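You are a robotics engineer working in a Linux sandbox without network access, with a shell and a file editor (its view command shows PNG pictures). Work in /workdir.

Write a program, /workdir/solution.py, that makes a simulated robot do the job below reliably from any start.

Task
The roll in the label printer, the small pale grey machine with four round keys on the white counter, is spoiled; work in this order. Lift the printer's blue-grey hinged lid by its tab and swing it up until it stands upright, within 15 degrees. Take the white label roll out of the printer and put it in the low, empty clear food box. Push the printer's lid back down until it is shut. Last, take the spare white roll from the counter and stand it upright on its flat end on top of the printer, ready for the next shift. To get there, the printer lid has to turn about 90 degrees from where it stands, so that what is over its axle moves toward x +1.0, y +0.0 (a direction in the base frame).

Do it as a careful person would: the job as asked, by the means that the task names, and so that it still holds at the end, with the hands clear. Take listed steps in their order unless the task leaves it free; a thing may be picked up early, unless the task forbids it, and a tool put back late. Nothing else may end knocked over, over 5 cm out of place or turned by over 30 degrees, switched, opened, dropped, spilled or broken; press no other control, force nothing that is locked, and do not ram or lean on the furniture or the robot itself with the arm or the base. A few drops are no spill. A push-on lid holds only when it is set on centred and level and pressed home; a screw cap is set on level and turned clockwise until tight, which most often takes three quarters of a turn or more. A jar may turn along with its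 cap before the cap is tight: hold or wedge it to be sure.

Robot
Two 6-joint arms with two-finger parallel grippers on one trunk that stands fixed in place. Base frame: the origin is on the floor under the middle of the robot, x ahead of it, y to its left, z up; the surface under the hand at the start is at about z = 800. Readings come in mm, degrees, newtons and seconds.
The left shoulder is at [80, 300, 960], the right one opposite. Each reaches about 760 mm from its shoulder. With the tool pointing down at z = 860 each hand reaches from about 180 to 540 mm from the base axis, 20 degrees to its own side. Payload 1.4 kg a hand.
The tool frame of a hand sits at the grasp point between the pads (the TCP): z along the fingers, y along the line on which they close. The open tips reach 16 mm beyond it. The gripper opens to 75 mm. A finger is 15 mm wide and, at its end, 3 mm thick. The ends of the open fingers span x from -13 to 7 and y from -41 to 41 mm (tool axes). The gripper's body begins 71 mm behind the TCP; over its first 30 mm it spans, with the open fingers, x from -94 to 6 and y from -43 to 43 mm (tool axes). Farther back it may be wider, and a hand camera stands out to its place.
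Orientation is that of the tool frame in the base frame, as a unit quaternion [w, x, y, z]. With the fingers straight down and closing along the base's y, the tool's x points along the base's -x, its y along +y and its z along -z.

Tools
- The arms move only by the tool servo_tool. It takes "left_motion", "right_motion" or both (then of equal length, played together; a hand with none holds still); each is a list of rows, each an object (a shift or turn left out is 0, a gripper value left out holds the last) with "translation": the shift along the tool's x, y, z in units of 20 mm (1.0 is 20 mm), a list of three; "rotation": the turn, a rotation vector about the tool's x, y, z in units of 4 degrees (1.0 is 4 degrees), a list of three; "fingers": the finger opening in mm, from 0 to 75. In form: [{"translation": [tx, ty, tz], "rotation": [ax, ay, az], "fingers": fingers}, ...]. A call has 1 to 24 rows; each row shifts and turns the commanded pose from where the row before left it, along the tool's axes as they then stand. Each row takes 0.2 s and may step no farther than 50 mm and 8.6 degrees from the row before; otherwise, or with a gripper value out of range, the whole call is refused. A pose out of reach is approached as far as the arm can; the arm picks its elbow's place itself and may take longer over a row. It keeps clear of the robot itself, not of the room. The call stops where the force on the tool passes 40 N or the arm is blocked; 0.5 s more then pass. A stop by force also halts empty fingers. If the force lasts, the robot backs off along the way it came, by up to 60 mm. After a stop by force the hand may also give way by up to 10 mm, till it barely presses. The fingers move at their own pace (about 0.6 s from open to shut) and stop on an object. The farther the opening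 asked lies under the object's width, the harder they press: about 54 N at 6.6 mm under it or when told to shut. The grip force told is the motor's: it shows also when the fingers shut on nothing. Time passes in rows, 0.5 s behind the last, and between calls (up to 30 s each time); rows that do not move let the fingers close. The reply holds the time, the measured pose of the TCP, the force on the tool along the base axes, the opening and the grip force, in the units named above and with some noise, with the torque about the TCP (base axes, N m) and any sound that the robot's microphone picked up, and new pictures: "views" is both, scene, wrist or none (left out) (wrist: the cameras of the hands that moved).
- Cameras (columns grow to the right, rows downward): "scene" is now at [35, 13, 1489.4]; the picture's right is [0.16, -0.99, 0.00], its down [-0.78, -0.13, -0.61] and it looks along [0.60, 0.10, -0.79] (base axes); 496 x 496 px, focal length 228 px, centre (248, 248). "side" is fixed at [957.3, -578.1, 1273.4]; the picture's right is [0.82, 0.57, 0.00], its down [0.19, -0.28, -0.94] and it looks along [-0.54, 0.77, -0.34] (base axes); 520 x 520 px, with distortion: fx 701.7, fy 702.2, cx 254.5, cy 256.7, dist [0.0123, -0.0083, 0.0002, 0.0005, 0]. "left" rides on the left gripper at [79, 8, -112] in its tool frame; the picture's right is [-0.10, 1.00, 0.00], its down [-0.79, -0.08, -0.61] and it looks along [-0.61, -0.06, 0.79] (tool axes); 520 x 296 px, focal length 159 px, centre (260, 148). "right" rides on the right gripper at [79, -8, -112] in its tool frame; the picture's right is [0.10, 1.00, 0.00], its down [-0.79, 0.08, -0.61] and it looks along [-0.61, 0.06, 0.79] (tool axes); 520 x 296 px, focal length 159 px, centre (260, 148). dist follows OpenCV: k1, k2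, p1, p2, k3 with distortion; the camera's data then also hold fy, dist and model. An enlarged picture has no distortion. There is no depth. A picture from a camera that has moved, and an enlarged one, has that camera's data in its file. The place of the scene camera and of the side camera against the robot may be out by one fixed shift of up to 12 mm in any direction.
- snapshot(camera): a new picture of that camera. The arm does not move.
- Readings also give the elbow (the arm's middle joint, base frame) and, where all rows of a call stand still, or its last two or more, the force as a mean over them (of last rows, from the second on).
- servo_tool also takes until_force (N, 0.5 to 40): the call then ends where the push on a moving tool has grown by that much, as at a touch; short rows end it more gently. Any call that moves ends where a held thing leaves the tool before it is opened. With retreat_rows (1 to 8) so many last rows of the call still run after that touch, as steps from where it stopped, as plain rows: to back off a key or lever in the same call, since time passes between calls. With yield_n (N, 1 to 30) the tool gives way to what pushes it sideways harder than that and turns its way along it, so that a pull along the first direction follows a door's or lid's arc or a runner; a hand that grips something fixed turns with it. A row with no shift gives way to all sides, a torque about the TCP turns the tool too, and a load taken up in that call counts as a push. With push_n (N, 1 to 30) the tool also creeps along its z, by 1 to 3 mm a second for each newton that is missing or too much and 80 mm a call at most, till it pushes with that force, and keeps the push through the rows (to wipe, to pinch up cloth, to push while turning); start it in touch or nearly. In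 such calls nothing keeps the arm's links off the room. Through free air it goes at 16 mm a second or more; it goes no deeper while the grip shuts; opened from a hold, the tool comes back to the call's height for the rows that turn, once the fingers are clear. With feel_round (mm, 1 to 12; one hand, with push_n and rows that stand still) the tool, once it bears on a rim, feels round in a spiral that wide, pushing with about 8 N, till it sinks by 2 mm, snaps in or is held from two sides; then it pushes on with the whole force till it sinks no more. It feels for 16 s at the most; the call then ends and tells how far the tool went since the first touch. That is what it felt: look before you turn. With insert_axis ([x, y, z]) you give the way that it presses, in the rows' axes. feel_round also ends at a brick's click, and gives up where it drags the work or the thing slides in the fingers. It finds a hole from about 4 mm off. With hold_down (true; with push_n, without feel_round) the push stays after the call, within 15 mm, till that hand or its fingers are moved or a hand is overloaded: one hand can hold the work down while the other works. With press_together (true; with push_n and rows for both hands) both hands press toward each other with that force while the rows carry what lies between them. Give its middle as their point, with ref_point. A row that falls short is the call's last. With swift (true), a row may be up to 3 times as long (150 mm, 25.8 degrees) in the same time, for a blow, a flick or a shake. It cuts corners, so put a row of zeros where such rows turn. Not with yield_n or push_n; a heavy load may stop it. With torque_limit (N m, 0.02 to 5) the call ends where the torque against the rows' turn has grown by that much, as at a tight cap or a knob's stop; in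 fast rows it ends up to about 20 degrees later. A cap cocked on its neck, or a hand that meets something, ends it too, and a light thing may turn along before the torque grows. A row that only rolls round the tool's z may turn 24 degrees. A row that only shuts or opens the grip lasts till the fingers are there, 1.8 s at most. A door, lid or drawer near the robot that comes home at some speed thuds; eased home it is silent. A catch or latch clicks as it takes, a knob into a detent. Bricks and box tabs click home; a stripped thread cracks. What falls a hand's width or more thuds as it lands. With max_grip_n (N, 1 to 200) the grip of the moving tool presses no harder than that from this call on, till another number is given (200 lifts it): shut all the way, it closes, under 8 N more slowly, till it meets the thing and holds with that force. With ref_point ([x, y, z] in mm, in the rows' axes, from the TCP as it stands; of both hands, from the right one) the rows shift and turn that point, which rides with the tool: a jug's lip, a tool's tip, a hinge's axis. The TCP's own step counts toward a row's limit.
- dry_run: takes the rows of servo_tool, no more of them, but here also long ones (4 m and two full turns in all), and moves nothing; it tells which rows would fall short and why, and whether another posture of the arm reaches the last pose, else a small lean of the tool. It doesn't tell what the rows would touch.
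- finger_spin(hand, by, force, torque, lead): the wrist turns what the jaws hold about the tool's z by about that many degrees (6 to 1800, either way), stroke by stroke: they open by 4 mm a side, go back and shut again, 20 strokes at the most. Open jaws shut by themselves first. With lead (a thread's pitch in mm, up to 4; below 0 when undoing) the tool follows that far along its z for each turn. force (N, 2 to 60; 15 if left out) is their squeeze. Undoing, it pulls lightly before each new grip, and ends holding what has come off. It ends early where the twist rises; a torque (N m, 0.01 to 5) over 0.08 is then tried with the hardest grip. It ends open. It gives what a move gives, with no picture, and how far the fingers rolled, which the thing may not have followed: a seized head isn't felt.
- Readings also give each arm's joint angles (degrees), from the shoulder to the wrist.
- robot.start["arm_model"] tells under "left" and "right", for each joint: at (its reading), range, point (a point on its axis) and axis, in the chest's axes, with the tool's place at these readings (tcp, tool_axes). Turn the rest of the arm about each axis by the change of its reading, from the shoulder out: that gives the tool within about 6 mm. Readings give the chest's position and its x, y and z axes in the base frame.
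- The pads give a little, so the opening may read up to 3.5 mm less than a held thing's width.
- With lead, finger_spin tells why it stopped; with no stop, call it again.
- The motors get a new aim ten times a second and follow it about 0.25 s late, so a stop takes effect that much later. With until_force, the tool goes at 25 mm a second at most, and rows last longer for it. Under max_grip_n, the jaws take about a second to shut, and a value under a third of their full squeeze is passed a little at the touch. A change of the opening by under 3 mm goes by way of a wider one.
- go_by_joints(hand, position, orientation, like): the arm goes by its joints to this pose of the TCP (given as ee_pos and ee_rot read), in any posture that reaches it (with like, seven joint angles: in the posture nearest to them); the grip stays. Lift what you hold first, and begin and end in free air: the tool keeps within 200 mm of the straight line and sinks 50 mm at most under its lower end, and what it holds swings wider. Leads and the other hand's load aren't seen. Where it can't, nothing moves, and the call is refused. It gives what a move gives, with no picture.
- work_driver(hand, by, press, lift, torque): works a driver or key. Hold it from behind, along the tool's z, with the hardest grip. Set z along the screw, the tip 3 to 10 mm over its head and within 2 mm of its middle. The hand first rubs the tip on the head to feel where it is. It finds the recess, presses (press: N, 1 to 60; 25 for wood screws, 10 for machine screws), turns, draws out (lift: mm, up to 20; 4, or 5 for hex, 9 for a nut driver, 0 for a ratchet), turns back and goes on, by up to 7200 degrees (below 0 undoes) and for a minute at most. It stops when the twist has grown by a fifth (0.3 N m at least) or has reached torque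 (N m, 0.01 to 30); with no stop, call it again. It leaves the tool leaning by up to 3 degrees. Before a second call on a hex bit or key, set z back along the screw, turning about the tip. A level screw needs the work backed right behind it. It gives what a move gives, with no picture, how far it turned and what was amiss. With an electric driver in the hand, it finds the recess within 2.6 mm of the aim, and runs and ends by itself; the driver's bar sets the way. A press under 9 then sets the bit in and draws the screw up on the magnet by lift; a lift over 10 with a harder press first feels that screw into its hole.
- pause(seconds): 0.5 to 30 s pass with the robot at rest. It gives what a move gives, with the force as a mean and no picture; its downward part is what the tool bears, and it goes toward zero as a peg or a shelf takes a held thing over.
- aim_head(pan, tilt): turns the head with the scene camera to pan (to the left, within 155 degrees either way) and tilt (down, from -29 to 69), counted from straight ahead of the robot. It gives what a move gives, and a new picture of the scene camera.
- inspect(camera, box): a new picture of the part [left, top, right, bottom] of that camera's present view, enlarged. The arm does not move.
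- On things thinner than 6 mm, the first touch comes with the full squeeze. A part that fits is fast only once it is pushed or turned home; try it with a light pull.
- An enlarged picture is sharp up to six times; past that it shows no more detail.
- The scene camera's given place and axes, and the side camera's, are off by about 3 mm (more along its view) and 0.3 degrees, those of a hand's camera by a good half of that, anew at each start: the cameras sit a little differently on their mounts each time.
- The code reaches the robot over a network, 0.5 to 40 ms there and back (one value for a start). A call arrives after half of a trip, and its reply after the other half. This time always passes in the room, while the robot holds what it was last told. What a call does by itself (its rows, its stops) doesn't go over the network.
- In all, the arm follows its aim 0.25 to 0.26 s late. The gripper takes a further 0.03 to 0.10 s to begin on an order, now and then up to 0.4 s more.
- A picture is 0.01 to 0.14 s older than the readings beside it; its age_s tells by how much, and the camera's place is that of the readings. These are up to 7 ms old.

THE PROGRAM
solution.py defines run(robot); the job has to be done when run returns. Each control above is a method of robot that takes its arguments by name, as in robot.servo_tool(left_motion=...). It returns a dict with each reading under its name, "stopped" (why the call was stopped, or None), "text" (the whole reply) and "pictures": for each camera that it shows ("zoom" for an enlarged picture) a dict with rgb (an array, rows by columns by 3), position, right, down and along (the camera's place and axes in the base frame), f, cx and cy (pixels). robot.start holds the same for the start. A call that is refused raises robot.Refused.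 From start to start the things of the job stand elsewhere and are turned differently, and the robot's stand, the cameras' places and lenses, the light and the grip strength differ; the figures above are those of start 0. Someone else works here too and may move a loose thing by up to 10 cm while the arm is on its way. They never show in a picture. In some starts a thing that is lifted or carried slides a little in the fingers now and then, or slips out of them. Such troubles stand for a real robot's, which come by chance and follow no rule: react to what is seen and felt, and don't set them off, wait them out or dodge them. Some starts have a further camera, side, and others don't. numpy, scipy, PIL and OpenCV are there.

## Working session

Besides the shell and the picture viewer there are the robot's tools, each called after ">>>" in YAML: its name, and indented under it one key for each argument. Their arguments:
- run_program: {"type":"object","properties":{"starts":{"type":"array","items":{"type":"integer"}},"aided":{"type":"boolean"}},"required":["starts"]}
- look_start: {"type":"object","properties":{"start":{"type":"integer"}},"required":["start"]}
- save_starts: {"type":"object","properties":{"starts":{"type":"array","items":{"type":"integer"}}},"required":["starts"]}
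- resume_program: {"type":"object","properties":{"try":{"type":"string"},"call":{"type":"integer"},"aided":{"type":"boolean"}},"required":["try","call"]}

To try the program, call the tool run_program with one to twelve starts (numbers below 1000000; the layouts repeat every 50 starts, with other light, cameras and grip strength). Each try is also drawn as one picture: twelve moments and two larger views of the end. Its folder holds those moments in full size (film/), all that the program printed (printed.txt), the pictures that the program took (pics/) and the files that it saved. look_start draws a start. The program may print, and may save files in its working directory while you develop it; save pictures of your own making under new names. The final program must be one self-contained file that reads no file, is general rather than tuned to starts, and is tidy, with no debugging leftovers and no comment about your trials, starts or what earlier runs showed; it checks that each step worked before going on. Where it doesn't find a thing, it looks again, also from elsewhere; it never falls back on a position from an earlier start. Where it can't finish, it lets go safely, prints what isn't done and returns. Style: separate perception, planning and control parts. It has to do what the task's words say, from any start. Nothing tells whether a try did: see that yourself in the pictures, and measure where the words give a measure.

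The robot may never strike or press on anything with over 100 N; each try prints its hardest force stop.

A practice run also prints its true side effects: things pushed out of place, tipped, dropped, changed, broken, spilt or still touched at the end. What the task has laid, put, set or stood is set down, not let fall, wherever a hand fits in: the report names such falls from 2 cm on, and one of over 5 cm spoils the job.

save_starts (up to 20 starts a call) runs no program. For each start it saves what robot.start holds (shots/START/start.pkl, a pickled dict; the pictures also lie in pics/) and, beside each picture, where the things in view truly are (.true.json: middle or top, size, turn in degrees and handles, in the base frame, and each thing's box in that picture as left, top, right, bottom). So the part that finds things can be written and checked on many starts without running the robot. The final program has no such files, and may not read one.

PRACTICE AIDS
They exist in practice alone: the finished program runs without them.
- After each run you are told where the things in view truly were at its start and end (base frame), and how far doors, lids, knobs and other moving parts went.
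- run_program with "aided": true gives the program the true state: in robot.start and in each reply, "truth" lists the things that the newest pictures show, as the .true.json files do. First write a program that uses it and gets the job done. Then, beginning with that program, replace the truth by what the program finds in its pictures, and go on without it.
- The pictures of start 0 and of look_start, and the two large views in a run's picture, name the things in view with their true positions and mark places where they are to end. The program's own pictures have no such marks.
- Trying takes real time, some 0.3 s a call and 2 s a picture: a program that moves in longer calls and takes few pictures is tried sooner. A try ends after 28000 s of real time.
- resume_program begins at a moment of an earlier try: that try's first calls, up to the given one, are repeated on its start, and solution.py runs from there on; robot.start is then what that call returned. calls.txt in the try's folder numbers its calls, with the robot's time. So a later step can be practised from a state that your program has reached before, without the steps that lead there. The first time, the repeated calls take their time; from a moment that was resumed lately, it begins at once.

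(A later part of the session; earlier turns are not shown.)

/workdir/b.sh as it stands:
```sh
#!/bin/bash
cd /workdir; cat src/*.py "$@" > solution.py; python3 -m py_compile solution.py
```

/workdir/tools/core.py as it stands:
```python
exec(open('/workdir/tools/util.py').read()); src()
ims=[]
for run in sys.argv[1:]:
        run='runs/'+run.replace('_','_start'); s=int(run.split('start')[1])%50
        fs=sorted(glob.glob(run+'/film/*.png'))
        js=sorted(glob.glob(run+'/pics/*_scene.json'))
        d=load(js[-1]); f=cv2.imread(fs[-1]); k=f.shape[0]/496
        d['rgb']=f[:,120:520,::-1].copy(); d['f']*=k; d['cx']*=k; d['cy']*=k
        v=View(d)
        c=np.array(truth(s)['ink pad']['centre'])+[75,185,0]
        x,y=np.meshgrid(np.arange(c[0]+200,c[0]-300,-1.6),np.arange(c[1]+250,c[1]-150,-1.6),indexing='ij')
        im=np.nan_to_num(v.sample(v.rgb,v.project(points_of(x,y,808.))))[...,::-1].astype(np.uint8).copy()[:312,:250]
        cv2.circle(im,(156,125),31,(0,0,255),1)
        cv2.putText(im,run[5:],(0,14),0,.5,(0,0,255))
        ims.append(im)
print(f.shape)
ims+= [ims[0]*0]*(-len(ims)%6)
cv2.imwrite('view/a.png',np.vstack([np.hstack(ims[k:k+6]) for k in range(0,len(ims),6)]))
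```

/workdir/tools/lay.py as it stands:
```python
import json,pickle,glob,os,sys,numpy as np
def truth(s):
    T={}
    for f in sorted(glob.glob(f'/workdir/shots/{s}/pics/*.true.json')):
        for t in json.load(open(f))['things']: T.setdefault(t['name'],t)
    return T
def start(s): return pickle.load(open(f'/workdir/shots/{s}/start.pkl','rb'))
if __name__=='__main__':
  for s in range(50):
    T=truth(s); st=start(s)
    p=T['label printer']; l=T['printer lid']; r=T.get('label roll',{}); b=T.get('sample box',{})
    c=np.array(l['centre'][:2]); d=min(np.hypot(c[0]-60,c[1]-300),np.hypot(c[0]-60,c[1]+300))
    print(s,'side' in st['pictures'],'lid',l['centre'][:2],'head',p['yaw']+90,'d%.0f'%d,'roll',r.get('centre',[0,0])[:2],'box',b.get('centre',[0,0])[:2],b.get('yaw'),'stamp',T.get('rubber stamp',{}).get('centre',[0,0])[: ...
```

```bash
cd /workdir; sed -n 180,327p src/21_shapes.py; cat src/31_rolls.py
```

```text
def find_box(view, centre, reach, possible):
    """Matches of the box around a point, among the poses that are possible."""
    x, y, heading = grid_over(centre, reach, 8, np.arange(0, 180, 7.5))
    boxes, matcher = standing(x, y, COUNTER, heading), Matcher(view, view.pixels_per_mm(centre))
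    return matcher.find(box_outline, boxes.pick(possible(boxes)), (5, 5, 2, 0, 0, 5))


def fit_box(view, guess):
    return Matcher(view, view.pixels_per_mm(guess.p)).refine(box_outline, guess, (5, 5, 2, 0, 0, 3))


def find_rolls(view, centre, reach, possible):
    """Matches of rolls that stand or lie on the level of a point, among the poses that are possible."""
    scale = view.pixels_per_mm(centre)
    matcher, matches = Matcher(without_cords(view, scale), scale), []
    for lying in (False, True):
        x, y, heading = grid_over(centre, reach, 6, np.arange(0, 180, 15.0) if lying else (0.0,))
        rolls = resting_rolls(x, y, centre[2], heading if lying else None)
        matches += matcher.find(roll_outline, rolls.pick(possible(rolls)), (4, 4, 2, 0, 0, 8 * lying), 4)
    return matches


def find_roll_in_bay(view, printer):
    """Matches of a roll in its dark cradle or, failing that, askew in the bay; the lower the likelier."""
    view.hide(printer.carry(FRONT_CORNERS))
    cradle = printer * CRADLE
    matcher = Matcher(view, view.pixels_per_mm(cradle.p), darkest=0.3)
    normals = apply(printer.R @ about(Y, np.arange(-50, 51, 10.0)), Z)
    normals = normals[normals @ unit(view.camera.p - cradle.p) > 0.5]
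    crown = cradle.p + ROLL_RADIUS * normals[:, None] + np.linspace(-25, 25, 9)[:, None] * cradle.R[:, 2]
    if (matcher.mean_at(matcher.unlike_paper, crown.reshape(-1, 3)) < 0.22
            and matcher.refine(roll_outline, cradle, (3, 3, 3, 1, 1, 1)).pose.gap(cradle)[0] < 6):
        return [Match(cradle, 1.0)]
    random = np.random.default_rng(0)
    x, y = random.uniform((86, -52), (134, 52), (15000, 2)).T
    rolls = rolls_in_bay(x, y, unit(random.normal(size=(len(x), 3)) * vec(0.6, 1, 0.6)))
    rolls = printer * rolls.pick(rolls.p[:, 2] < 0)
    return [Match(pose, score + 0.13 - (pose.p - cradle.p)[2] / 300)
            for pose, score in matcher.find(roll_outline, rolls, (2, 2, 2, 8, 8, 8))]


def fit_roll(view, guess, spread):
    scale = view.pixels_per_mm(guess.p)
    return Matcher(without_cords(view, scale), scale).refine(roll_outline, guess, spread)


def fit_held_roll(view, tool, guess):
    """A roll's frame in the tool. It can slide and pivot between the pads."""
    from_tool = copy.copy(view)
    from_tool.camera = tool.inverse() * view.camera
    matcher = Matcher(from_tool, from_tool.pixels_per_mm(guess.p))
    return matcher.refine(shaded_roll_outline, guess, (5, 1, 5, 1, 6, 1))


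LID_EDGES = np.concatenate(
    [line_edges((-LID_LENGTH, -HALF_WIDTH, 0), (-LID_LENGTH, HALF_WIDTH, 0), -X, 6)]
    + [line_edges((-LID_LENGTH, sign * HALF_WIDTH, 0), (-20, sign * HALF_WIDTH, 0), sign * Y, 6) for sign in (1, -1)])
LID_FACE = np.array([(x, y, 0) for x in np.arange(-102, -10, 15) for y in np.arange(-75, 76, 25)], float)


def lid_angle(view, printer):
    """The lid's angle that best explains the edges and the blue-grey colour, and its score."""
    angles = np.arange(-2, 108, 0.5)
    lids = lid_frame(printer, angles) * Pose((LID_UNDER + LID_TOP) / 2 * Z, np.eye(3))
    matcher = Matcher(view, view.pixels_per_mm(printer.at(HINGE)))
    outline = Outline(lids.carry(LID_EDGES[:, 0]), LID_EDGES[:, 1] @ np.swapaxes(lids.R, 1, 2),
                      np.ones(len(LID_EDGES)), lids.carry(LID_FACE))
    beyond = lids.carry(LID_EDGES[:, 0] + 9 * LID_EDGES[:, 2])
    scores = (matcher.edge_score(outline, 1.2) + matcher.mean_at(matcher.teal, outline.faces, 0.5)
              - 0.5 * matcher.mean_at(matcher.teal, beyond))
    return angles[np.argmax(scores)], scores.max()


class Chart:
    """Where the counter is bare, as the scene camera sees it."""

    CELL, ORIGIN = 4.0, vec(200, -640)

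    def __init__(self, view, known):
        """Known things are lists of corner points; they are not clutter, but leave no room either."""
        self.x, self.y = np.meshgrid(self.ORIGIN[0] + self.CELL * np.arange(170),
                                     self.ORIGIN[1] + self.CELL * np.arange(320))
        pixels = view.project(points_of(self.x, self.y, COUNTER))
        bare = view.sample(Matcher(view, 0.4).unlike_paper, pixels) < 0.6
        for corners in known:
            view.hide(corners)
        covered = view.sample(view.hidden.astype(np.float32), pixels) > 0
        cabinet = ((~bare & ~covered)[abs(self.y[:, 0]) < 350].mean(0) > 0.75) & (self.x[0] < 600)
        self.edge = self.x[0][cabinet].max(initial=self.ORIGIN[0]) + 8
        counter = self.x > self.edge
        self.clear = self.CELL * cv2.distanceTransform(np.uint8(bare | covered | ~counter), cv2.DIST_L2, 5)
        self.room = self.CELL * cv2.distanceTransform(np.uint8(bare & counter & ~covered), cv2.DIST_L2, 5)

    def to_clutter(self, x, y):
        row, column = ((v - origin) / self.CELL + 0.5 for v, origin in zip((y, x), self.ORIGIN[::-1]))
        rows, columns = self.clear.shape
        return self.clear[np.clip(row, 0, rows - 1).astype(int), np.clip(column, 0, columns - 1).astype(int)]


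def find_cord(view, printer, chart):
    """Points of the printer's dark cord, and of the coloured things around it, as if all lay flat."""
    scale = view.pixels_per_mm(printer.p)
    view.hide(printer.carry(PRINTER_CORNERS))
    matcher, body = Matcher(view, 0.6 * scale), cv2.dilate(view.hidden, disc(8 * scale)) > 0
    dark, coloured = matcher.shade > 0.8, (matcher.tinted > 0.99) & (matcher.shade < 1.15)
    labels = cv2.connectedComponents(np.uint8(dark | coloured | body))[1]
    x, y, _ = grid_over(printer.at(HINGE), 240, 5)
    points = points_of(x, y, COUNTER + 8)[x > chart.edge]
    return [points[view.sample(np.float32(mask), view.project(points)) > 0.5]
            for mask in (dark & ~coloured & np.isin(labels, labels[body]), coloured & ~body)]


class Tangle:
    """Dark things, such as a cord, next to a roll: the space that no view has shown to be free of them."""

    REACH = 55.0

    def __init__(self, roll, *blinds):
        """Blinds are solids that nothing can be in or be seen through; the first is the roll's."""
        steps = np.arange(-90, 91, 2.5)
        points = foot_of(roll) + points_of(*np.meshgrid(steps, steps, steps[steps > 6])).reshape(-1, 3)
        distances = np.array([blind.distance(points.T) for blind in blinds])
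        self.roll, self.blinds = roll, blinds
        self.points = points[(distances[0] < self.REACH) & (distances.min(0) > 1.5)]
        self.votes = np.zeros(len(self.points), int)

    def carve(self, view):
        """Take in one more view, lined up with the others on the roll itself."""
        match, scale = fit_roll(view, self.roll, (6, 6, 3, 0, 0, 0)), view.pixels_per_mm(self.roll.p)
        if match.score < KNOWN:
            return
        view.camera = view.camera.shifted(self.roll.p - match.pose.p)
        dark = cv2.dilate(np.float32(Matcher(view, 0.6 * scale).shade > 0.72), disc(1.2 * scale))
        view.hide(self.roll.carry(ROLL_POINTS * vec(0.4, 0.4, 1))[2::3])
        seen = view.sample(np.where(view.hidden, np.float32(np.nan), dark), view.project(self.points))
        rays = self.points[:, :, None] + np.arange(0, 120, 6) * unit(view.camera.p - self.points)[:, :, None]
        in_sight = np.min([blind.distance(rays).min(-1) for blind in self.blinds], 0) > 0
        left = ~(in_sight & (seen < 0.5))
        self.points, self.votes = self.points[left], (self.votes + (in_sight & (seen >= 0.5)))[left]

    def spots(self, votes, within=REACH):
        """Points, about 6 mm apart, that looked dark in so many views and lie so near the roll."""
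        points = self.points[(self.votes >= votes) & (self.blinds[0].distance(self.points.T) < within)]
        cell = np.unique(points // 7, axis=0, return_inverse=True)[1].ravel()
        counts = np.bincount(cell)
        return np.stack([np.bincount(cell, column) / counts for column in points.T], -1)[counts > 2]


# ---- The rolls ----

# The roll's frame in the tool, its width there, how poor the hold is, and how near to none at all.
Hold = namedtuple("Hold", "roll width poorness strain")
# A kind of hold as a function of some values, the bounds of these, and the opening to approach with.
Grip = namedtuple("Grip", "hold bounds opening")
# A place for a roll: a frame on the surface, how far off it the roll may be, whether it is to stand,
# and from how high it is lowered.
Spot = namedtuple("Spot", "frame slack upright height")


def end_grip(depth, forward, skew, twist):
    """A roll held by its flat ends."""
    roll = Pose(points_of(forward, 0, depth), about(X, skew) @ about(Z, twist) @ facing(Y, Z))
    poorness = (depth / 38) ** 4 + (forward / 25) ** 2 + (skew / 18) ** 2 + (twist / 18) ** 2
    overlap = FINGER_TIP - depth + ROLL_RADIUS * np.cos(np.radians(skew)) - ROLL_LENGTH / 2 * abs(roll.R[..., 2, 2])
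    return Hold(roll, ROLL_LENGTH, poorness, lack(overlap - 6.5, 6))


def side_grip(lean, along, ahead=0.0):
    """A roll held across its diameter, with its axis leaning away from the fingers."""
    axes = about(Y, lean)
    roll = Pose(vec(-3, 0, 0) + apply(axes, points_of(-ahead, 0, along)), facing(axes[..., 2], Z))
    poorness = ((along - 8 * axes[..., 2, 2]) / 30) ** 2 + ((lean - 38) / 110) ** 2 + (ahead / 7) ** 2
    return Hold(roll, 2 * ROLL_RADIUS, poorness, lack(ROLL_LENGTH / 2 - abs(along), 5))


def squared(hold):
    """The pads square up a roll that they take by its ends."""
    return hold._replace(roll=Pose(hold.roll.p, facing(Y, Z))) if hold.width == ROLL_LENGTH else hold


END_GRIP = Grip(end_grip, [(2, 29), (-8, 8), (-9, 9), (-10, 10)], OPEN)
SIDE_GRIP = Grip(side_grip, [(10, 170), (-16, 16)], OPEN)
SKEWED_GRIP = Grip(end_grip, [(2, 29), (-8, 8), (-30, 30), (-20, 20)], OPEN)
NARROW_GRIP = Grip(side_grip, [(10, 170), (-26, 26), (-4, 9)], 2 * ROLL_RADIUS + 10)
WAY_BOUNDS = [(-1, 1), (-120, 120), (0, 1.5)]


def way_to(side, roll, hold, length, flip, spin, slant):
    """A straight way down to the pose in which the tool has this hold of the roll."""
    outward = unit((roll.p - arm_foot(side)) * vec(1, 1, 0))
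    axis = roll.R[..., 2] * np.where(flip > 0, 1, -1)[..., None]
    tool = Pose(roll.p, facing(axis, outward - Z) @ about(Z, spin)) * hold.roll.inverse()
    return drawn_back(tool, length * unit(Z - slant[..., None] * tool.R[..., 2]))


def oddness(spin, slant):
    return (spin / 200) ** 2 + (slant / 3) ** 2


def pick_leg(side, roll, hold, opening, around, *way):
    clearance = min(7, (opening - 2 * ROLL_RADIUS) / 2)
    return Leg(way_to(side, roll, hold, 80, *way), opening, around + [roll_solid(roll, clearance)])


def place_bounds(spot):
    return [(-spot.slack[0], spot.slack[0]), (-spot.slack[1], spot.slack[1]), (-90, 90)] + WAY_BOUNDS


def place_legs(side, spot, hold, around, x, y, heading, *way):
    """The way down with the roll, the same way up with open fingers, and a penalty."""
    roll = spot.frame * resting_rolls(x, y, 0, None if spot.upright else heading)
    down = way_to(side, roll, hold, spot.height, *way)
    legs = [Leg(down.shifted(10 * Z), hold.width, around, hold.roll), Leg(down, hold.width + 14, around)]
    return legs, 0.3 * ((x / spot.slack[0]) ** 2 + (y / spot.slack[1]) ** 2) + oddness(*way[1:])


def brinkward(way):
    """A penalty for a way up toward the counter's edge, over which a roll that slips would fall."""
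    return (np.maximum(way.p[:, -1:, 0] - way.p[:, :1, 0], 0) / 100) ** 2


def plan_pick(grip, model, roll, around, spot=None, guess=None):
    """A hold of the roll with which it can also be set down at the spot.
    Returns the plan, the hold and the fingers' opening on the way."""
    count = len(grip.bounds)

    def propose(*values):
        hold, way = grip.hold(*values[:count]), values[count:count + 3]
        down = pick_leg(model.side, roll, hold, grip.opening, around, *way)
        legs, penalty = place_legs(model.side, spot, hold, around, *values[count + 3:]) if spot else ([], 0)
        return [down] + legs, [hold.strain], hold.poorness + oddness(*way[1:]) + brinkward(down.poses) + penalty

    plan = search(model, propose, grip.bounds + WAY_BOUNDS + (place_bounds(spot) if spot else []), guess)
    return plan, grip.hold(*plan.values[:count]), grip.opening


def hand_gap(tool, points, inner, outer):
    """How far points are from the hand, whose fingers sweep between two openings; negative inside it."""
    x, y, z = np.moveaxis(tool.inverse().carry(points), -1, 0)
    outline = np.max([x - 6.5, z - 15, 0.67 * (z - 14) - 0.74 * (x + 7)], 0)
    fingers = np.max([outline, inner / 2 - abs(y), abs(y) - outer / 2 - 3 - 0.3 * np.maximum(-z - 5, 0)], 0)
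    return np.minimum(fingers, np.max([z + 56, abs(y) - 55, abs(x + 45) - 52], 0)).min(-1)


def plan_disentangle(spots, model, roll, around, spot):
    """As plan_pick, for a standing roll with a cord around it. The way leads sideways first, then up.
    The cord bends, so brushing it is a lesser evil than catching it in the fingers."""
    sideways, upward = vec(65, 65, 65, 48, 34, 22, 11, 0)[:, None], vec(70, 35, 0, 0, 0, 0, 0, 0)[:, None]

    def propose(lean, along, ahead, spin, heading, rise, *place):
        hold = side_grip(lean, along, ahead)
        tool = way_to(model.side, roll, hold, 0, -1 + 0 * spin, spin, 0 * spin).pick((slice(None), [0]))
        out = (about(Z, bearing(-tool.R[..., 2]) + heading) @ about(-Y, rise))[..., 0]
        way = holding(tool.p + sideways * out + upward * Z, tool.R)
        gaps = [(1.0, hand_gap(tool, spots, -OPEN, OPEN)), (0.4, hand_gap(way, spots, OPEN, OPEN)),
                (0.4, hand_gap(way, spots, hold.width, hold.width)),
                (0.6, roll_solid(way * hold.roll).distance(spots.T).min(-1))]
        touching = sum(weight * (lack(gap, 9) ** 2).max(-1, keepdims=True) for weight, gap in gaps)
        legs, penalty = place_legs(model.side, spot, hold, around, *place)
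        odd = (spin / 300) ** 2 + (heading / 200) ** 2 + ((rise - 80) / 200) ** 2 + brinkward(way)
        return [Leg(way, OPEN, around + [roll_solid(roll, 7)])] + legs, [], penalty + hold.poorness + touching + odd

    bounds = [(2, 70), (-16, 24), (-6, 6), (-150, 150), (-180, 180), (8, 90)]
    plan = search(model, propose, bounds + place_bounds(spot))
    return plan, side_grip(*plan.values[:3]), OPEN


def plan_place(model, spot, hold, around):
    """The last leg is the way down."""
    def propose(*values):
        legs, penalty = place_legs(model.side, spot, hold, around, *values)
        return legs, [], penalty

    return search(model, propose, place_bounds(spot))


def spot_in_box(box, upright):
    return Spot(box.shifted(BOX_FLOOR * Z), (40, 10), upright, 110)


def spot_on_lid(printer):
    behind_tab = TAB_X + TAB_HALF_THICK + ROLL_RADIUS + 14
    return Spot(lid_frame(printer, 0.0) * standing(behind_tab, 0, LID_TOP), (8, 40), True, 65)


def spot_on_counter(chart, things, sides, near, upright):
    """A bare place on the counter, within easy reach of all of these arms and not far from a point."""
    points = points_of(chart.x, chart.y, COUNTER + 45).reshape(-1, 3)
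    room = np.min([chart.room.ravel()] + [solid.distance(points.T) for solid in things], 0)
    far = np.max([np.linalg.norm((points - arm_foot(side))[:, :2], axis=1) for side in sides], 0)
    costs = np.maximum(abs(far - 380), 50) + 8 * np.maximum(65 - room, 0) + 0.15 * np.linalg.norm(points - near, axis=1)
    return Spot(standing(*points[np.argmin(costs), :2], COUNTER), (8, 8), upright, 65)


# ---- Sliding the printer, where its bay is out of reach ----

FOOTPRINT = np.array([(x, y, -45) for x in np.linspace(OUTLET_FRONT + 15, HINGE[0], 8)
                      for y in np.linspace(-HALF_WIDTH, HALF_WIDTH, 6)])


def slid(printer, distance, heading, turned):
    middle = printer.at(PRINTER_MIDDLE) + distance[..., None] * about(Z, heading)[..., 0]
    return holding(middle, printer.R @ about(Z, turned), PRINTER_MIDDLE)


def plan_slide(model, printer, neighbours, cord, near_cord):
    """The least slide of the printer that lets this arm take the roll and, if it can, keeps the trailing cord
    off the things near it. The first values are for slid."""
    shares, cord, near_cord = vec(0.3, 0.6, 1.0), printer.local(cord), KDTree(near_cord)

    def propose(distance, heading, turned, *values):
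        moved, hold = slid(printer, distance, heading, turned), end_grip(*values[:4])
        around = ROOM + printer_solids(moved) + lid_solids(moved, UPRIGHT)
        footprint = np.swapaxes(moved.carry(FOOTPRINT), -1, -2)
        crowding = [lack(solid.distance(footprint).min(-1), 20) for solid in neighbours]
        leg = pick_leg(model.side, moved * CRADLE, hold, OPEN, around, *values[4:])
        gaps = near_cord.query(slid(printer, distance * shares, heading, turned * shares).carry(cord))[0]
        sweep = (lack(np.maximum(gaps.min(-1, initial=np.inf), 4), 24) ** 2).mean(-1, keepdims=True)
        return [leg], crowding + [hold.strain], hold.poorness + 2 * sweep + (distance / 90) ** 2 + (turned / 25) ** 2

    return search(model, propose, [(0, 70), (100, 260), (-15, 15)] + END_GRIP.bounds + WAY_BOUNDS)


def plan_drag(model, printer, goal, around):
    """Pinch the tab of the shut lid and take the printer along. Legs: approach, drag."""
    stations = stack([printer.toward(goal, share) for share in np.linspace(0, 1, 4)])

    def propose(tilt):
        drag = holding(stations.at(HINGE + TAB_PINCH), stations.R @ tool_axes(0.0, tilt), TAB_IN_TOOL)
        first = drag.pick((slice(None), [0]))
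        approach = drawn_back(first, -45 * first.R[..., 2], (1.0, 0.5, 0.2))
        legs = [Leg(approach, OPEN, around + printer_solids(printer) + lid_solids(printer, 0.0, 5)),
                Leg(drag, 2 * TAB_HALF_WIDTH, around + printer_solids(stations))]
        return legs, [], ((tilt - 30) / 80) ** 2

    return search(model, propose, [(5, 58)])
```

```bash
cd /workdir; ./b.sh; awk 'length>120' solution.py; cat tools/t_dis.py; cat tools/util.py; cat tools/showp.py; ls runs | tail -30
```

```text
exec(open('/workdir/tools/util.py').read()); src()
import time
rows=[]
for s in (49,44):
    S,roll,P=pickle.load(open(f'/tmp/cloud{s}.pkl','rb')); roll=Pose(*roll); P=Pose(*P)
    for side in SIDES:
        m=ArmModel(side); t=time.time()
        plan,hold=plan_disentangle(S,m,roll,ROOM+printer_solids(P)+lid_solids(P,0.0),spot_on_lid(P))
        way=stack(plan.legs[0]); tool=way.pick([-1])
        print(s,side,len(S),round(plan.strain,2),round(plan.cost,2),plan.values,round(time.time()-t,1))
        print('  pinch',hand_gap(tool,S,-75,75),'in',hand_gap(way,S,75,75),'out',hand_gap(way,S,54,54),'roll',roll_solid(way*hold.roll).distance(S.T).min(-1))
    ims=[]
    for a,b in ((1,0),(0,2),(1,2)):
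        im=np.full((400,500,3),255,np.uint8)
        px=lambda p:(int(250+2*(p[a]-roll.p[a])*(-1 if a==1 else 1)),int(200+(b==2)*100-2*(p[b]-roll.p[b])))
        for p in roll.carry(ROLL_POINTS): cv2.circle(im,px(p),2,(0,160,0),-1)
        for p in S: cv2.circle(im,px(p),4,(int(255-(p[2]-800)*2.8),0,int((p[2]-800)*2.8)),-1)
        for sg in (1,-1):
            for p in plan.legs[0][-1].carry((FINGER_POINTS+37.5*Y)*vec(1,sg,1)): cv2.circle(im,px(p),1,(0,0,0),-1)
        for p in way.p: cv2.circle(im,px(p),3,(0,200,255),-1)
        ims.append(im)
    rows.append(np.hstack(ims))
cv2.imwrite('/workdir/view/a.png',np.vstack(rows))
import sys,json,glob,os,pickle
sys.path.insert(0,'/workdir/tools')
import numpy as np, cv2
from mont import mont
from lay import truth,start
def load(f):
    f=f.replace('.png','').replace('.json','')
    c={k:(np.array(v) if isinstance(v,list) else v) for k,v in json.load(open(f+'.json')).items()}
    c['rgb']=cv2.imread(f+'.png')[...,::-1].copy(); return c
def grid(im,a,b,k,step=10):
    for x in range(int(np.ceil(a[0]/step))*step,int(a[-1]),step):
        u=int((x-a[0])*k); cv2.line(im,(u,0),(u,14),(0,0,255),1); 
        if x%(2*step)==0: cv2.putText(im,str(x),(u-10,26),0,.4,(0,0,255))
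    for y in range(int(np.ceil(b[0]/step))*step,int(b[-1]),step):
        v=int((y-b[0])*k); cv2.line(im,(0,v),(14,v),(0,0,255),1)
        if y%(2*step)==0: cv2.putText(im,str(y),(16,v+4),0,.4,(0,0,255))
def src(*names):
    import __main__
    for f in sorted(glob.glob('/workdir/src/*.py')):
        exec(compile(open(f).read(),f,'exec'),__main__.__dict__)
    np.set_printoptions(precision=1,suppress=True,linewidth=200)
def canvas(v,k=2,gamma=.7): return cv2.resize((255*(v.rgb[...,::-1]/255)**gamma).astype(np.uint8),None,fx=k,fy=k,interpolation=cv2.INTER_CUBIC)
def poly(im,v,pts,col=(0,0,255),k=2,closed=True):
    cv2.polylines(im,[np.round(((v.project(np.array(pts,float))+.5)*k-.5)*16).astype(np.int32)],closed,col,1,cv2.LINE_AA,4)
def wire(im,v,F,lo,hi,col=(0,0,255),k=2):
    c=lambda z:[F.at(np.array(p,float)) for p in ((lo[0],lo[1],z),(hi[0],lo[1],z),(hi[0],hi[1],z),(lo[0],hi[1],z))]
    poly(im,v,c(lo[2]),col,k); poly(im,v,c(hi[2]),col,k)
    for a,b in zip(c(lo[2]),c(hi[2])): poly(im,v,[a,b],col,k)
def ring(im,v,c,ax,r,col=(0,255,0),k=2):
    ax=np.array(ax,float); a=np.cross(ax,[.3,.5,.8]); a/=np.linalg.norm(a); b=np.cross(ax,a); t=np.linspace(0,6.283,48)[:,None]
    poly(im,v,c+r*(np.cos(t)*a+np.sin(t)*b),col,k)
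def true_P(s):
    import __main__ as m
    l=truth(s)['printer lid']; h=truth(s)['label printer']['yaw']+90
    return m.standing(*l['pivot'][:2],885,h)*m.Pose(np.array([-166.,0,0]),np.eye(3))

def kept(f):
    import __main__ as m
    d=pickle.load(open(f,'rb'))
    v=m.View(dict(rgb=d['rgb'],position=d['p'],right=d['R'][:,0],down=d['R'][:,1],along=d['R'][:,2],f=d['f'],cx=d['c'][0]+.5,cy=d['c'][1]+.5)); v.hidden=d['hidden']
    for k in d:
        if isinstance(d[k],tuple) and len(d[k])==2 and np.shape(d[k][1])==(3,3): d[k]=m.Pose(*d[k])
    return v,d
import sys,cv2,numpy as np,glob
ims=[]
for n in sys.argv[2:]:
    f=glob.glob(f'/workdir/runs/{sys.argv[1].replace("_","_start")}/pics/{int(n):03d}_*.png')[0]; im=cv2.imread(f)
    im=cv2.copyMakeBorder(im,0,max(0,500-im.shape[0]),0,max(0,520-im.shape[1]),0)[:500,:520].copy(); cv2.putText(im,n,(4,14),0,.5,(0,0,255)); ims.append(im)
while len(ims)%3: ims.append(0*ims[0])
cv2.imwrite('/workdir/view/a.png',np.vstack([np.hstack(ims[i:i+3]) for i in range(0,len(ims),3)]))
026_start1024
026_start1025
026_start1026
026_start1027
026_start1028
026_start1029
027_start1029
027_start1030
027_start1031
027_start1032
027_start1033
027_start1034
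027_start1035
027_start1036
027_start1037
027_start1038
027_start1039
027_start1040
028_start1041
028_start1042
028_start1043
028_start1044
028_start1045
028_start1046
028_start1047
028_start1048
028_start1049
028_start1050
028_start1051
028_start1052
```

>>> run_program:
  starts: [1097,1147,1065,1115,1056,1063,1101,1082]

```text
start 1097: the program ran to its end; ended at 490 s after 220 calls; force stops 0; side effects: none; picture: runs/029_start1097/film.png
truly, at the start (base frame, mm): printer lid middle [665.0, 11.0, 889.0], turned to -0.0 degrees (shut 0.0, open 105.0); sample box middle [589.0, 233.0, 830.0], turned -144.0 degrees; label roll middle [467.0, -331.0, 829.0], turned 139.0 degrees; label printer middle [601.0, 14.0, 842.0], turned -93.0 degrees; biscuit price key middle [544.0, 72.0, 887.0], slid to -0.0 (shut 0.0, open 2.0); ink pad middle [700.0, -330.0, 808.0], turned -90.0 degrees; print key middle [539.0, -40.0, 887.0], slid to -0.0 (shut 0.0, open 2.0); rusk price key middle [542.0, 35.0, 887.0], slid to -0.0 (shut 0.0, open 2.0); rubber stamp middle [700.0, -190.0, 839.0], turned -90.0 degrees; sweets price key middle [540.0, -2.0, 887.0], slid to -0.0 (shut 0.0, open 2.0); left counter drawer middle [620.0, 160.0, 645.0], slid to 0.0 (shut 0.0, open 380.0); right counter drawer middle [620.0, -520.0, 645.0], slid to 0.0 (shut 0.0, open 380.0); shop scale tare button middle [796.0, 260.0, 864.0], slid to -0.0 (shut 0.0, open 2.0); old price card middle [797.0, -340.0, 800.0], turned -90.0 degrees; empty roll core middle [775.0, -145.0, 808.0], turned -150.0 degrees; scan key middle [615.0, 660.0, 829.0], slid to -0.0 (shut 0.0, open 2.0)
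truly, at the end (base frame, mm): printer lid middle [644.0, 29.0, 889.0], turned to -0.0 degrees (shut 0.0, open 105.0); label roll middle [596.0, 234.0, 831.0], turned 135.0 degrees; sample box middle [589.0, 233.0, 830.0], turned -144.0 degrees; label roll middle [646.0, 27.0, 919.0], turned 158.0 degrees; label printer middle [580.0, 31.0, 842.0], turned -92.0 degrees
truly, parts that move: printer lid turns from 0 (shut) to 105 (open) degrees: -0 at the start, -0 to 91.9 on the way, -0 at the end; biscuit price key slides from 0 (shut) to 2 (open) mm: -0 at the start, -0 to -0 on the way, -0 at the end; print key slides from 0 (shut) to 2 (open) mm: -0 at the start, -0 to -0 on the way, -0 at the end; rusk price key slides from 0 (shut) to 2 (open) mm: -0 at the start, -0 to -0 on the way, -0 at the end; sweets price key slides from 0 (shut) to 2 (open) mm: -0 at the start, -0 to -0 on the way, -0 at the end; left counter drawer slides from 0 (shut) to 380 (open) mm: 0 at the start, 0 to 0 on the way, 0 at the end; right counter drawer slides from 0 (shut) to 380 (open) mm: 0 at the start, 0 to 0 on the way, 0 at the end; shop scale tare button slides from 0 (shut) to 2 (open) mm: -0 at the start, -0 to -0 on the way, -0 at the end
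Done.

start 1147: the program ran to its end; ended at 428 s after 194 calls; force stops 0; side effects: none; picture: runs/029_start1147/film.png
truly, at the start (base frame, mm): printer lid middle [665.0, 11.0, 889.0], turned to -0.0 degrees (shut 0.0, open 105.0); sample box middle [589.0, 233.0, 830.0], turned -144.0 degrees; label roll middle [467.0, -331.0, 829.0], turned 139.0 degrees; label printer middle [601.0, 14.0, 842.0], turned -93.0 degrees; biscuit price key middle [544.0, 72.0, 887.0], slid to -0.0 (shut 0.0, open 2.0); ink pad middle [700.0, -330.0, 808.0], turned -90.0 degrees; print key middle [539.0, -40.0, 887.0], slid to -0.0 (shut 0.0, open 2.0); rusk price key middle [542.0, 35.0, 887.0], slid to -0.0 (shut 0.0, open 2.0); rubber stamp middle [700.0, -190.0, 839.0], turned -90.0 degrees; sweets price key middle [540.0, -2.0, 887.0], slid to -0.0 (shut 0.0, open 2.0); left counter drawer middle [620.0, 160.0, 645.0], slid to 0.0 (shut 0.0, open 380.0); right counter drawer middle [620.0, -520.0, 645.0], slid to 0.0 (shut 0.0, open 380.0); shop scale tare button middle [796.0, 260.0, 864.0], slid to -0.0 (shut 0.0, open 2.0); old price card middle [797.0, -340.0, 800.0], turned -90.0 degrees; empty roll core middle [775.0, -145.0, 808.0], turned -150.0 degrees; scan key middle [615.0, 660.0, 829.0], slid to -0.0 (shut 0.0, open 2.0)
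truly, at the end (base frame, mm): printer lid middle [652.0, 24.0, 889.0], turned to -0.0 degrees (shut 0.0, open 105.0); label roll middle [591.0, 242.0, 831.0], turned -49.0 degrees; sample box middle [589.0, 233.0, 830.0], turned -144.0 degrees; label roll middle [645.0, 6.0, 919.0], turned -174.0 degrees; label printer middle [589.0, 35.0, 842.0], turned -100.0 degrees
truly, parts that move: printer lid turns from 0 (shut) to 105 (open) degrees: -0 at the start, -0 to 90 on the way, -0 at the end; biscuit price key slides from 0 (shut) to 2 (open) mm: -0 at the start, -0 to -0 on the way, -0 at the end; print key slides from 0 (shut) to 2 (open) mm: -0 at the start, -0 to -0 on the way, -0 at the end; rusk price key slides from 0 (shut) to 2 (open) mm: -0 at the start, -0 to -0 on the way, -0 at the end; sweets price key slides from 0 (shut) to 2 (open) mm: -0 at the start, -0 to -0 on the way, -0 at the end; left counter drawer slides from 0 (shut) to 380 (open) mm: 0 at the start, 0 to 0 on the way, 0 at the end; right counter drawer slides from 0 (shut) to 380 (open) mm: 0 at the start, 0 to 0 on the way, 0 at the end; shop scale tare button slides from 0 (shut) to 2 (open) mm: -0 at the start, -0 to -0 on the way, -0 at the end
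Looking again: the left arm was stopped: stopped in row 16 (left hand): the held thing left the tool; the commanded pose is now the measured one.
Done.

start 1065: the program ran to its end; ended at 522 s after 245 calls; force stops 0; side effects: none; picture: runs/029_start1065/film.png
truly, at the start (base frame, mm): printer lid middle [630.0, -3.0, 889.0], turned to -0.0 degrees (shut 0.0, open 105.0); sample box middle [539.0, 290.0, 830.0], turned 21.0 degrees; label roll middle [536.0, -348.0, 829.0], turned -141.0 degrees; label printer middle [566.0, -1.0, 842.0], turned -92.0 degrees; biscuit price key middle [508.0, 57.0, 887.0], slid to -0.0 (shut 0.0, open 2.0); print key middle [504.0, -55.0, 887.0], slid to -0.0 (shut 0.0, open 2.0); ink pad middle [700.0, -330.0, 808.0], turned -90.0 degrees; rusk price key middle [507.0, 20.0, 887.0], slid to -0.0 (shut 0.0, open 2.0); sweets price key middle [505.0, -18.0, 887.0], slid to -0.0 (shut 0.0, open 2.0); rubber stamp middle [700.0, -190.0, 839.0], turned -90.0 degrees; left counter drawer middle [620.0, 160.0, 645.0], slid to 0.0 (shut 0.0, open 380.0); right counter drawer middle [620.0, -520.0, 645.0], slid to 0.0 (shut 0.0, open 380.0); shop scale tare button middle [796.0, 260.0, 864.0], slid to -0.0 (shut 0.0, open 2.0); old price card middle [797.0, -340.0, 800.0], turned -90.0 degrees; empty roll core middle [775.0, -145.0, 808.0], turned -150.0 degrees; scan key middle [615.0, 660.0, 829.0], slid to -0.0 (shut 0.0, open 2.0)
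truly, at the end (base frame, mm): printer lid middle [623.0, 18.0, 889.0], turned to -0.0 degrees (shut 0.0, open 105.0); label roll middle [538.0, 294.0, 831.0], turned 120.0 degrees; sample box middle [539.0, 290.0, 830.0], turned 21.0 degrees; label roll middle [624.0, 18.0, 919.0], turned -112.0 degrees; label printer middle [558.0, 20.0, 842.0], turned -92.0 degrees
truly, parts that move: printer lid turns from 0 (shut) to 105 (open) degrees: -0 at the start, -0 to 91.7 on the way, -0 at the end; biscuit price key slides from 0 (shut) to 2 (open) mm: -0 at the start, -0 to -0 on the way, -0 at the end; print key slides from 0 (shut) to 2 (open) mm: -0 at the start, -0 to -0 on the way, -0 at the end; rusk price key slides from 0 (shut) to 2 (open) mm: -0 at the start, -0 to -0 on the way, -0 at the end; sweets price key slides from 0 (shut) to 2 (open) mm: -0 at the start, -0 to -0 on the way, -0 at the end; left counter drawer slides from 0 (shut) to 380 (open) mm: 0 at the start, 0 to 0 on the way, 0 at the end; right counter drawer slides from 0 (shut) to 380 (open) mm: 0 at the start, 0 to 0 on the way, 0 at the end; shop scale tare button slides from 0 (shut) to 2 (open) mm: -0 at the start, -0 to -0 on the way, -0 at the end
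Done.

start 1115: the program ran to its end; ended at 526 s after 238 calls; force stops 0; side effects: none; picture: runs/029_start1115/film.png
truly, at the start (base frame, mm): printer lid middle [630.0, -3.0, 889.0], turned to -0.0 degrees (shut 0.0, open 105.0); sample box middle [539.0, 290.0, 830.0], turned 21.0 degrees; label roll middle [536.0, -348.0, 829.0], turned -141.0 degrees; label printer middle [566.0, -1.0, 842.0], turned -92.0 degrees; print key middle [504.0, -55.0, 887.0], slid to -0.0 (shut 0.0, open 2.0); biscuit price key middle [508.0, 57.0, 887.0], slid to -0.0 (shut 0.0, open 2.0); ink pad middle [700.0, -330.0, 808.0], turned -90.0 degrees; sweets price key middle [505.0, -18.0, 887.0], slid to -0.0 (shut 0.0, open 2.0); rusk price key middle [507.0, 20.0, 887.0], slid to -0.0 (shut 0.0, open 2.0); rubber stamp middle [700.0, -190.0, 839.0], turned -90.0 degrees; left counter drawer middle [620.0, 160.0, 645.0], slid to 0.0 (shut 0.0, open 380.0); right counter drawer middle [620.0, -520.0, 645.0], slid to 0.0 (shut 0.0, open 380.0); shop scale tare button middle [796.0, 260.0, 864.0], slid to -0.0 (shut 0.0, open 2.0); old price card middle [797.0, -340.0, 800.0], turned -90.0 degrees; empty roll core middle [775.0, -145.0, 808.0], turned -150.0 degrees; scan key middle [615.0, 660.0, 829.0], slid to -0.0 (shut 0.0, open 2.0)
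truly, at the end (base frame, mm): printer lid middle [618.0, 26.0, 889.0], turned to -0.0 degrees (shut 0.0, open 105.0); label roll middle [536.0, 296.0, 831.0], turned 118.0 degrees; sample box middle [539.0, 291.0, 830.0], turned 22.0 degrees; label roll middle [620.0, 26.0, 919.0], turned -110.0 degrees; label printer middle [553.0, 26.0, 842.0], turned -90.0 degrees
truly, parts that move: printer lid turns from 0 (shut) to 105 (open) degrees: -0 at the start, -0 to 88.2 on the way, -0 at the end; print key slides from 0 (shut) to 2 (open) mm: -0 at the start, -0 to -0 on the way, -0 at the end; biscuit price key slides from 0 (shut) to 2 (open) mm: -0 at the start, -0 to -0 on the way, -0 at the end; sweets price key slides from 0 (shut) to 2 (open) mm: -0 at the start, -0 to -0 on the way, -0 at the end; rusk price key slides from 0 (shut) to 2 (open) mm: -0 at the start, -0 to -0 on the way, -0 at the end; left counter drawer slides from 0 (shut) to 380 (open) mm: 0 at the start, 0 to 0 on the way, 0 at the end; right counter drawer slides from 0 (shut) to 380 (open) mm: 0 at the start, 0 to 0 on the way, 0 at the end; shop scale tare button slides from 0 (shut) to 2 (open) mm: -0 at the start, -0 to -0 on the way, -0 at the end
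Done.

start 1056: the program ran to its end; ended at 491 s after 227 calls; force stops 0; side effects: none; picture: runs/029_start1056/film.png
truly, at the start (base frame, mm): printer lid middle [637.0, -36.0, 889.0], turned to -0.0 degrees (shut 0.0, open 105.0); sample box middle [461.0, 287.0, 830.0], turned -97.0 degrees; label roll middle [449.0, -230.0, 829.0], turned 153.0 degrees; label printer middle [581.0, -4.0, 842.0], turned -120.0 degrees; biscuit price key middle [557.0, 75.0, 887.0], slid to -0.0 (shut 0.0, open 2.0); ink pad middle [700.0, -330.0, 808.0], turned -90.0 degrees; rusk price key middle [539.0, 42.0, 887.0], slid to -0.0 (shut 0.0, open 2.0); print key middle [502.0, -23.0, 887.0], slid to -0.0 (shut 0.0, open 2.0); sweets price key middle [520.0, 9.0, 887.0], slid to -0.0 (shut 0.0, open 2.0); rubber stamp middle [700.0, -190.0, 839.0], turned -90.0 degrees; left counter drawer middle [620.0, 160.0, 645.0], slid to 0.0 (shut 0.0, open 380.0); right counter drawer middle [620.0, -520.0, 645.0], slid to 0.0 (shut 0.0, open 380.0); shop scale tare button middle [796.0, 260.0, 864.0], slid to -0.0 (shut 0.0, open 2.0); label printer cord middle [756.0, -114.0, 818.0]; old price card middle [797.0, -340.0, 800.0], turned -90.0 degrees; empty roll core middle [774.0, -145.0, 808.0], turned 28.0 degrees
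truly, at the end (base frame, mm): printer lid middle [622.0, -20.0, 889.0], turned to -0.0 degrees (shut 0.0, open 105.0); label roll middle [462.0, 291.0, 831.0], turned -4.0 degrees; sample box middle [461.0, 287.0, 830.0], turned -97.0 degrees; label roll middle [617.0, -27.0, 919.0], turned 170.0 degrees; label printer middle [565.0, 11.0, 842.0], turned -118.0 degrees
truly, parts that move: printer lid turns from 0 (shut) to 105 (open) degrees: -0 at the start, -0 to 92.4 on the way, -0 at the end; biscuit price key slides from 0 (shut) to 2 (open) mm: -0 at the start, -0 to -0 on the way, -0 at the end; rusk price key slides from 0 (shut) to 2 (open) mm: -0 at the start, -0 to -0 on the way, -0 at the end; print key slides from 0 (shut) to 2 (open) mm: -0 at the start, -0 to -0 on the way, -0 at the end; sweets price key slides from 0 (shut) to 2 (open) mm: -0 at the start, -0 to -0 on the way, -0 at the end; left counter drawer slides from 0 (shut) to 380 (open) mm: 0 at the start, 0 to 0 on the way, 0 at the end; right counter drawer slides from 0 (shut) to 380 (open) mm: 0 at the start, 0 to 0 on the way, 0 at the end; shop scale tare button slides from 0 (shut) to 2 (open) mm: -0 at the start, -0 to -0 on the way, -0 at the end
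Done.

start 1063: the program ran to its end; ended at 515 s after 233 calls; force stops 0; side effects: none; picture: runs/029_start1063/film.png
truly, at the start (base frame, mm): printer lid middle [690.0, 7.0, 889.0], turned to -0.0 degrees (shut 0.0, open 105.0); sample box middle [552.0, 287.0, 830.0], turned 169.0 degrees; label roll middle [546.0, -273.0, 829.0], turned -44.0 degrees; label printer middle [630.0, 32.0, 842.0], turned -112.0 degrees; biscuit price key middle [596.0, 106.0, 887.0], slid to -0.0 (shut 0.0, open 2.0); rusk price key middle [582.0, 71.0, 887.0], slid to -0.0 (shut 0.0, open 2.0); sweets price key middle [568.0, 37.0, 887.0], slid to -0.0 (shut 0.0, open 2.0); print key middle [554.0, 2.0, 887.0], slid to -0.0 (shut 0.0, open 2.0); ink pad middle [750.0, -280.0, 808.0], turned -90.0 degrees; left counter drawer middle [670.0, 210.0, 645.0], slid to 0.0 (shut 0.0, open 380.0); rubber stamp middle [750.0, -140.0, 839.0], turned -90.0 degrees; right counter drawer middle [670.0, -470.0, 645.0], slid to 0.0 (shut 0.0, open 380.0); microfibre cloth middle [671.0, -631.0, 803.0], its own corners [[505.0, -461.0, 803.0], [503.0, -785.0, 804.0], [826.0, -793.0, 803.0], [828.0, -470.0, 805.0]], 100% lying open; shop scale tare button middle [846.0, 310.0, 864.0], slid to -0.0 (shut 0.0, open 2.0)
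truly, at the end (base frame, mm): printer lid middle [681.0, 20.0, 889.0], turned to -0.0 degrees (shut 0.0, open 105.0); label roll middle [544.0, 290.0, 831.0], turned -113.0 degrees; sample box middle [552.0, 287.0, 830.0], turned 169.0 degrees; label roll middle [669.0, 0.0, 919.0], turned -43.0 degrees; label printer middle [621.0, 44.0, 842.0], turned -111.0 degrees
truly, parts that move: printer lid turns from 0 (shut) to 105 (open) degrees: -0 at the start, -0 to 89.2 on the way, -0 at the end; biscuit price key slides from 0 (shut) to 2 (open) mm: -0 at the start, -0 to -0 on the way, -0 at the end; rusk price key slides from 0 (shut) to 2 (open) mm: -0 at the start, -0 to -0 on the way, -0 at the end; sweets price key slides from 0 (shut) to 2 (open) mm: -0 at the start, -0 to -0 on the way, -0 at the end; print key slides from 0 (shut) to 2 (open) mm: -0 at the start, -0 to -0 on the way, -0 at the end; left counter drawer slides from 0 (shut) to 380 (open) mm: 0 at the start, 0 to 0 on the way, 0 at the end; right counter drawer slides from 0 (shut) to 380 (open) mm: 0 at the start, 0 to 0 on the way, 0 at the end; shop scale tare button slides from 0 (shut) to 2 (open) mm: -0 at the start, -0 to -0 on the way, -0 at the end
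Done.

start 1101: the program ran to its end; ended at 500 s after 216 calls; force stops 0; side effects: none; picture: runs/029_start1101/film.png
truly, at the start (base frame, mm): printer lid middle [590.0, -64.0, 889.0], turned to -0.0 degrees (shut 0.0, open 105.0); sample box middle [489.0, 300.0, 830.0], turned -176.0 degrees; label roll middle [502.0, -339.0, 829.0], turned 18.0 degrees; label printer middle [574.0, -2.0, 842.0], turned -166.0 degrees; label printer cord middle [433.0, -159.0, 819.0]; label printer plug middle [525.0, -182.0, 821.0], turned -89.0 degrees; print key middle [505.0, 42.0, 887.0], slid to -0.0 (shut 0.0, open 2.0); sweets price key middle [541.0, 51.0, 887.0], slid to -0.0 (shut 0.0, open 2.0); ink pad middle [700.0, -330.0, 808.0], turned -90.0 degrees; rusk price key middle [577.0, 60.0, 887.0], slid to -0.0 (shut 0.0, open 2.0); biscuit price key middle [614.0, 70.0, 887.0], slid to -0.0 (shut 0.0, open 2.0); rubber stamp middle [700.0, -190.0, 839.0], turned -90.0 degrees; left counter drawer middle [620.0, 160.0, 645.0], slid to 0.0 (shut 0.0, open 380.0); right counter drawer middle [620.0, -520.0, 645.0], slid to 0.0 (shut 0.0, open 380.0); shop scale tare button middle [796.0, 260.0, 864.0], slid to -0.0 (shut 0.0, open 2.0); old price card middle [797.0, -340.0, 800.0], turned -90.0 degrees
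truly, at the end (base frame, mm): printer lid middle [576.0, -44.0, 889.0], turned to -0.0 degrees (shut 0.0, open 105.0); label roll middle [489.0, 301.0, 831.0], turned 103.0 degrees; sample box middle [489.0, 300.0, 830.0], turned -177.0 degrees; label roll middle [574.0, -47.0, 919.0], turned 84.0 degrees; label printer middle [556.0, 17.0, 842.0], turned -162.0 degrees; label printer cord middle [426.0, -152.0, 817.0]; label printer plug middle [522.0, -182.0, 821.0], turned -90.0 degrees
truly, parts that move: printer lid turns from 0 (shut) to 105 (open) degrees: -0 at the start, -0 to 90 on the way, -0 at the end; print key slides from 0 (shut) to 2 (open) mm: -0 at the start, -0 to -0 on the way, -0 at the end; sweets price key slides from 0 (shut) to 2 (open) mm: -0 at the start, -0 to -0 on the way, -0 at the end; rusk price key slides from 0 (shut) to 2 (open) mm: -0 at the start, -0 to -0 on the way, -0 at the end; biscuit price key slides from 0 (shut) to 2 (open) mm: -0 at the start, -0 to -0 on the way, -0 at the end; left counter drawer slides from 0 (shut) to 380 (open) mm: 0 at the start, 0 to 0 on the way, 0 at the end; right counter drawer slides from 0 (shut) to 380 (open) mm: 0 at the start, 0 to 0 on the way, 0 at the end; shop scale tare button slides from 0 (shut) to 2 (open) mm: -0 at the start, -0 to -0 on the way, -0 at the end
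Done.

start 1082: the program ran to its end; ended at 609 s after 264 calls; force stops 0; side effects: none; picture: runs/029_start1082/film.png
truly, at the start (base frame, mm): printer lid middle [574.0, 122.0, 889.0], turned to -0.0 degrees (shut 0.0, open 105.0); sample box middle [484.0, 358.0, 830.0], turned 154.0 degrees; label roll middle [570.0, -158.0, 829.0], turned 175.0 degrees; label printer middle [555.0, 60.0, 842.0], turned -17.0 degrees; ink pad middle [650.0, -280.0, 808.0], turned -90.0 degrees; biscuit price key middle [484.0, 19.0, 887.0], slid to -0.0 (shut 0.0, open 2.0); rubber stamp middle [650.0, -140.0, 839.0], turned -90.0 degrees; left counter drawer middle [570.0, 210.0, 645.0], slid to 0.0 (shut 0.0, open 380.0); rusk price key middle [520.0, 9.0, 887.0], slid to -0.0 (shut 0.0, open 2.0); sweets price key middle [556.0, -2.0, 887.0], slid to -0.0 (shut 0.0, open 2.0); right counter drawer middle [570.0, -470.0, 645.0], slid to 0.0 (shut 0.0, open 380.0); print key middle [592.0, -13.0, 887.0], slid to -0.0 (shut 0.0, open 2.0); shop scale tare button middle [746.0, 310.0, 864.0], slid to -0.0 (shut 0.0, open 2.0); old price card middle [747.0, -290.0, 800.0], turned -90.0 degrees; microfibre cloth middle [571.0, -631.0, 803.0], its own corners [[405.0, -461.0, 803.0], [403.0, -785.0, 804.0], [726.0, -793.0, 803.0], [728.0, -470.0, 805.0]], 100% lying open; empty roll core middle [725.0, -95.0, 808.0], turned -150.0 degrees
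truly, at the end (base frame, mm): printer lid middle [556.0, 105.0, 889.0], turned to -0.0 degrees (shut 0.0, open 105.0); label roll middle [484.0, 356.0, 831.0], turned 63.0 degrees; sample box middle [484.0, 358.0, 830.0], turned 154.0 degrees; label roll middle [555.0, 107.0, 919.0], turned -125.0 degrees; label printer middle [534.0, 44.0, 842.0], turned -20.0 degrees; microfibre cloth middle [571.0, -631.0, 803.0], its own corners [[405.0, -461.0, 803.0], [403.0, -785.0, 804.0], [726.0, -793.0, 803.0], [728.0, -470.0, 805.0]], 100% lying open
truly, parts that move: printer lid turns from 0 (shut) to 105 (open) degrees: -0 at the start, -0 to 88.5 on the way, -0 at the end; biscuit price key slides from 0 (shut) to 2 (open) mm: -0 at the start, -0 to -0 on the way, -0 at the end; left counter drawer slides from 0 (shut) to 380 (open) mm: 0 at the start, 0 to 0 on the way, 0 at the end; rusk price key slides from 0 (shut) to 2 (open) mm: -0 at the start, -0 to -0 on the way, -0 at the end; sweets price key slides from 0 (shut) to 2 (open) mm: -0 at the start, -0 to -0 on the way, -0 at the end; right counter drawer slides from 0 (shut) to 380 (open) mm: 0 at the start, 0 to 0 on the way, 0 at the end; print key slides from 0 (shut) to 2 (open) mm: -0 at the start, -0 to -0 on the way, -0 at the end; shop scale tare button slides from 0 (shut) to 2 (open) mm: -0 at the start, -0 to -0 on the way, -0 at the end
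Done.
```

```bash
cd /workdir; cp solution.py dev/solution_029.py; python3 tools/core.py 029_1097 029_1147 029_1065 029_1115 029_1056 029_1063; cat tools/lg.sh; grep -n "left the tool" -B6 -A6 runs/029_start1147/calls.txt | cut -c1-220
```

```text
(400, 640, 3)
#!/bin/bash
# lg.sh run start from to
awk -v a=${3:-0} -v b=${4:-9999} '$1+0>=a && $1+0<=b' runs/$1_start$2/log.txt | sed -E 's/ax\[-?0.0, -?0.0, 1.0\] //g; s/ +/ /g; s/\[ /[/g; s/ \]/]/g; s/ hold\([^)]*\)$//; s/(plan_[a-z]+ [a-z]+) P\[[^]]*\]\/[-0-9.]+/\1/; s/fit_panel P\[[^]]*\]\/[-0-9.]+/fit_panel/; s/(enter_cage|swing_cage|take) ([a-z]+)( [a-z]+)? plan.*/\1 \2\3/' | cut -c1-${W:-170}
```

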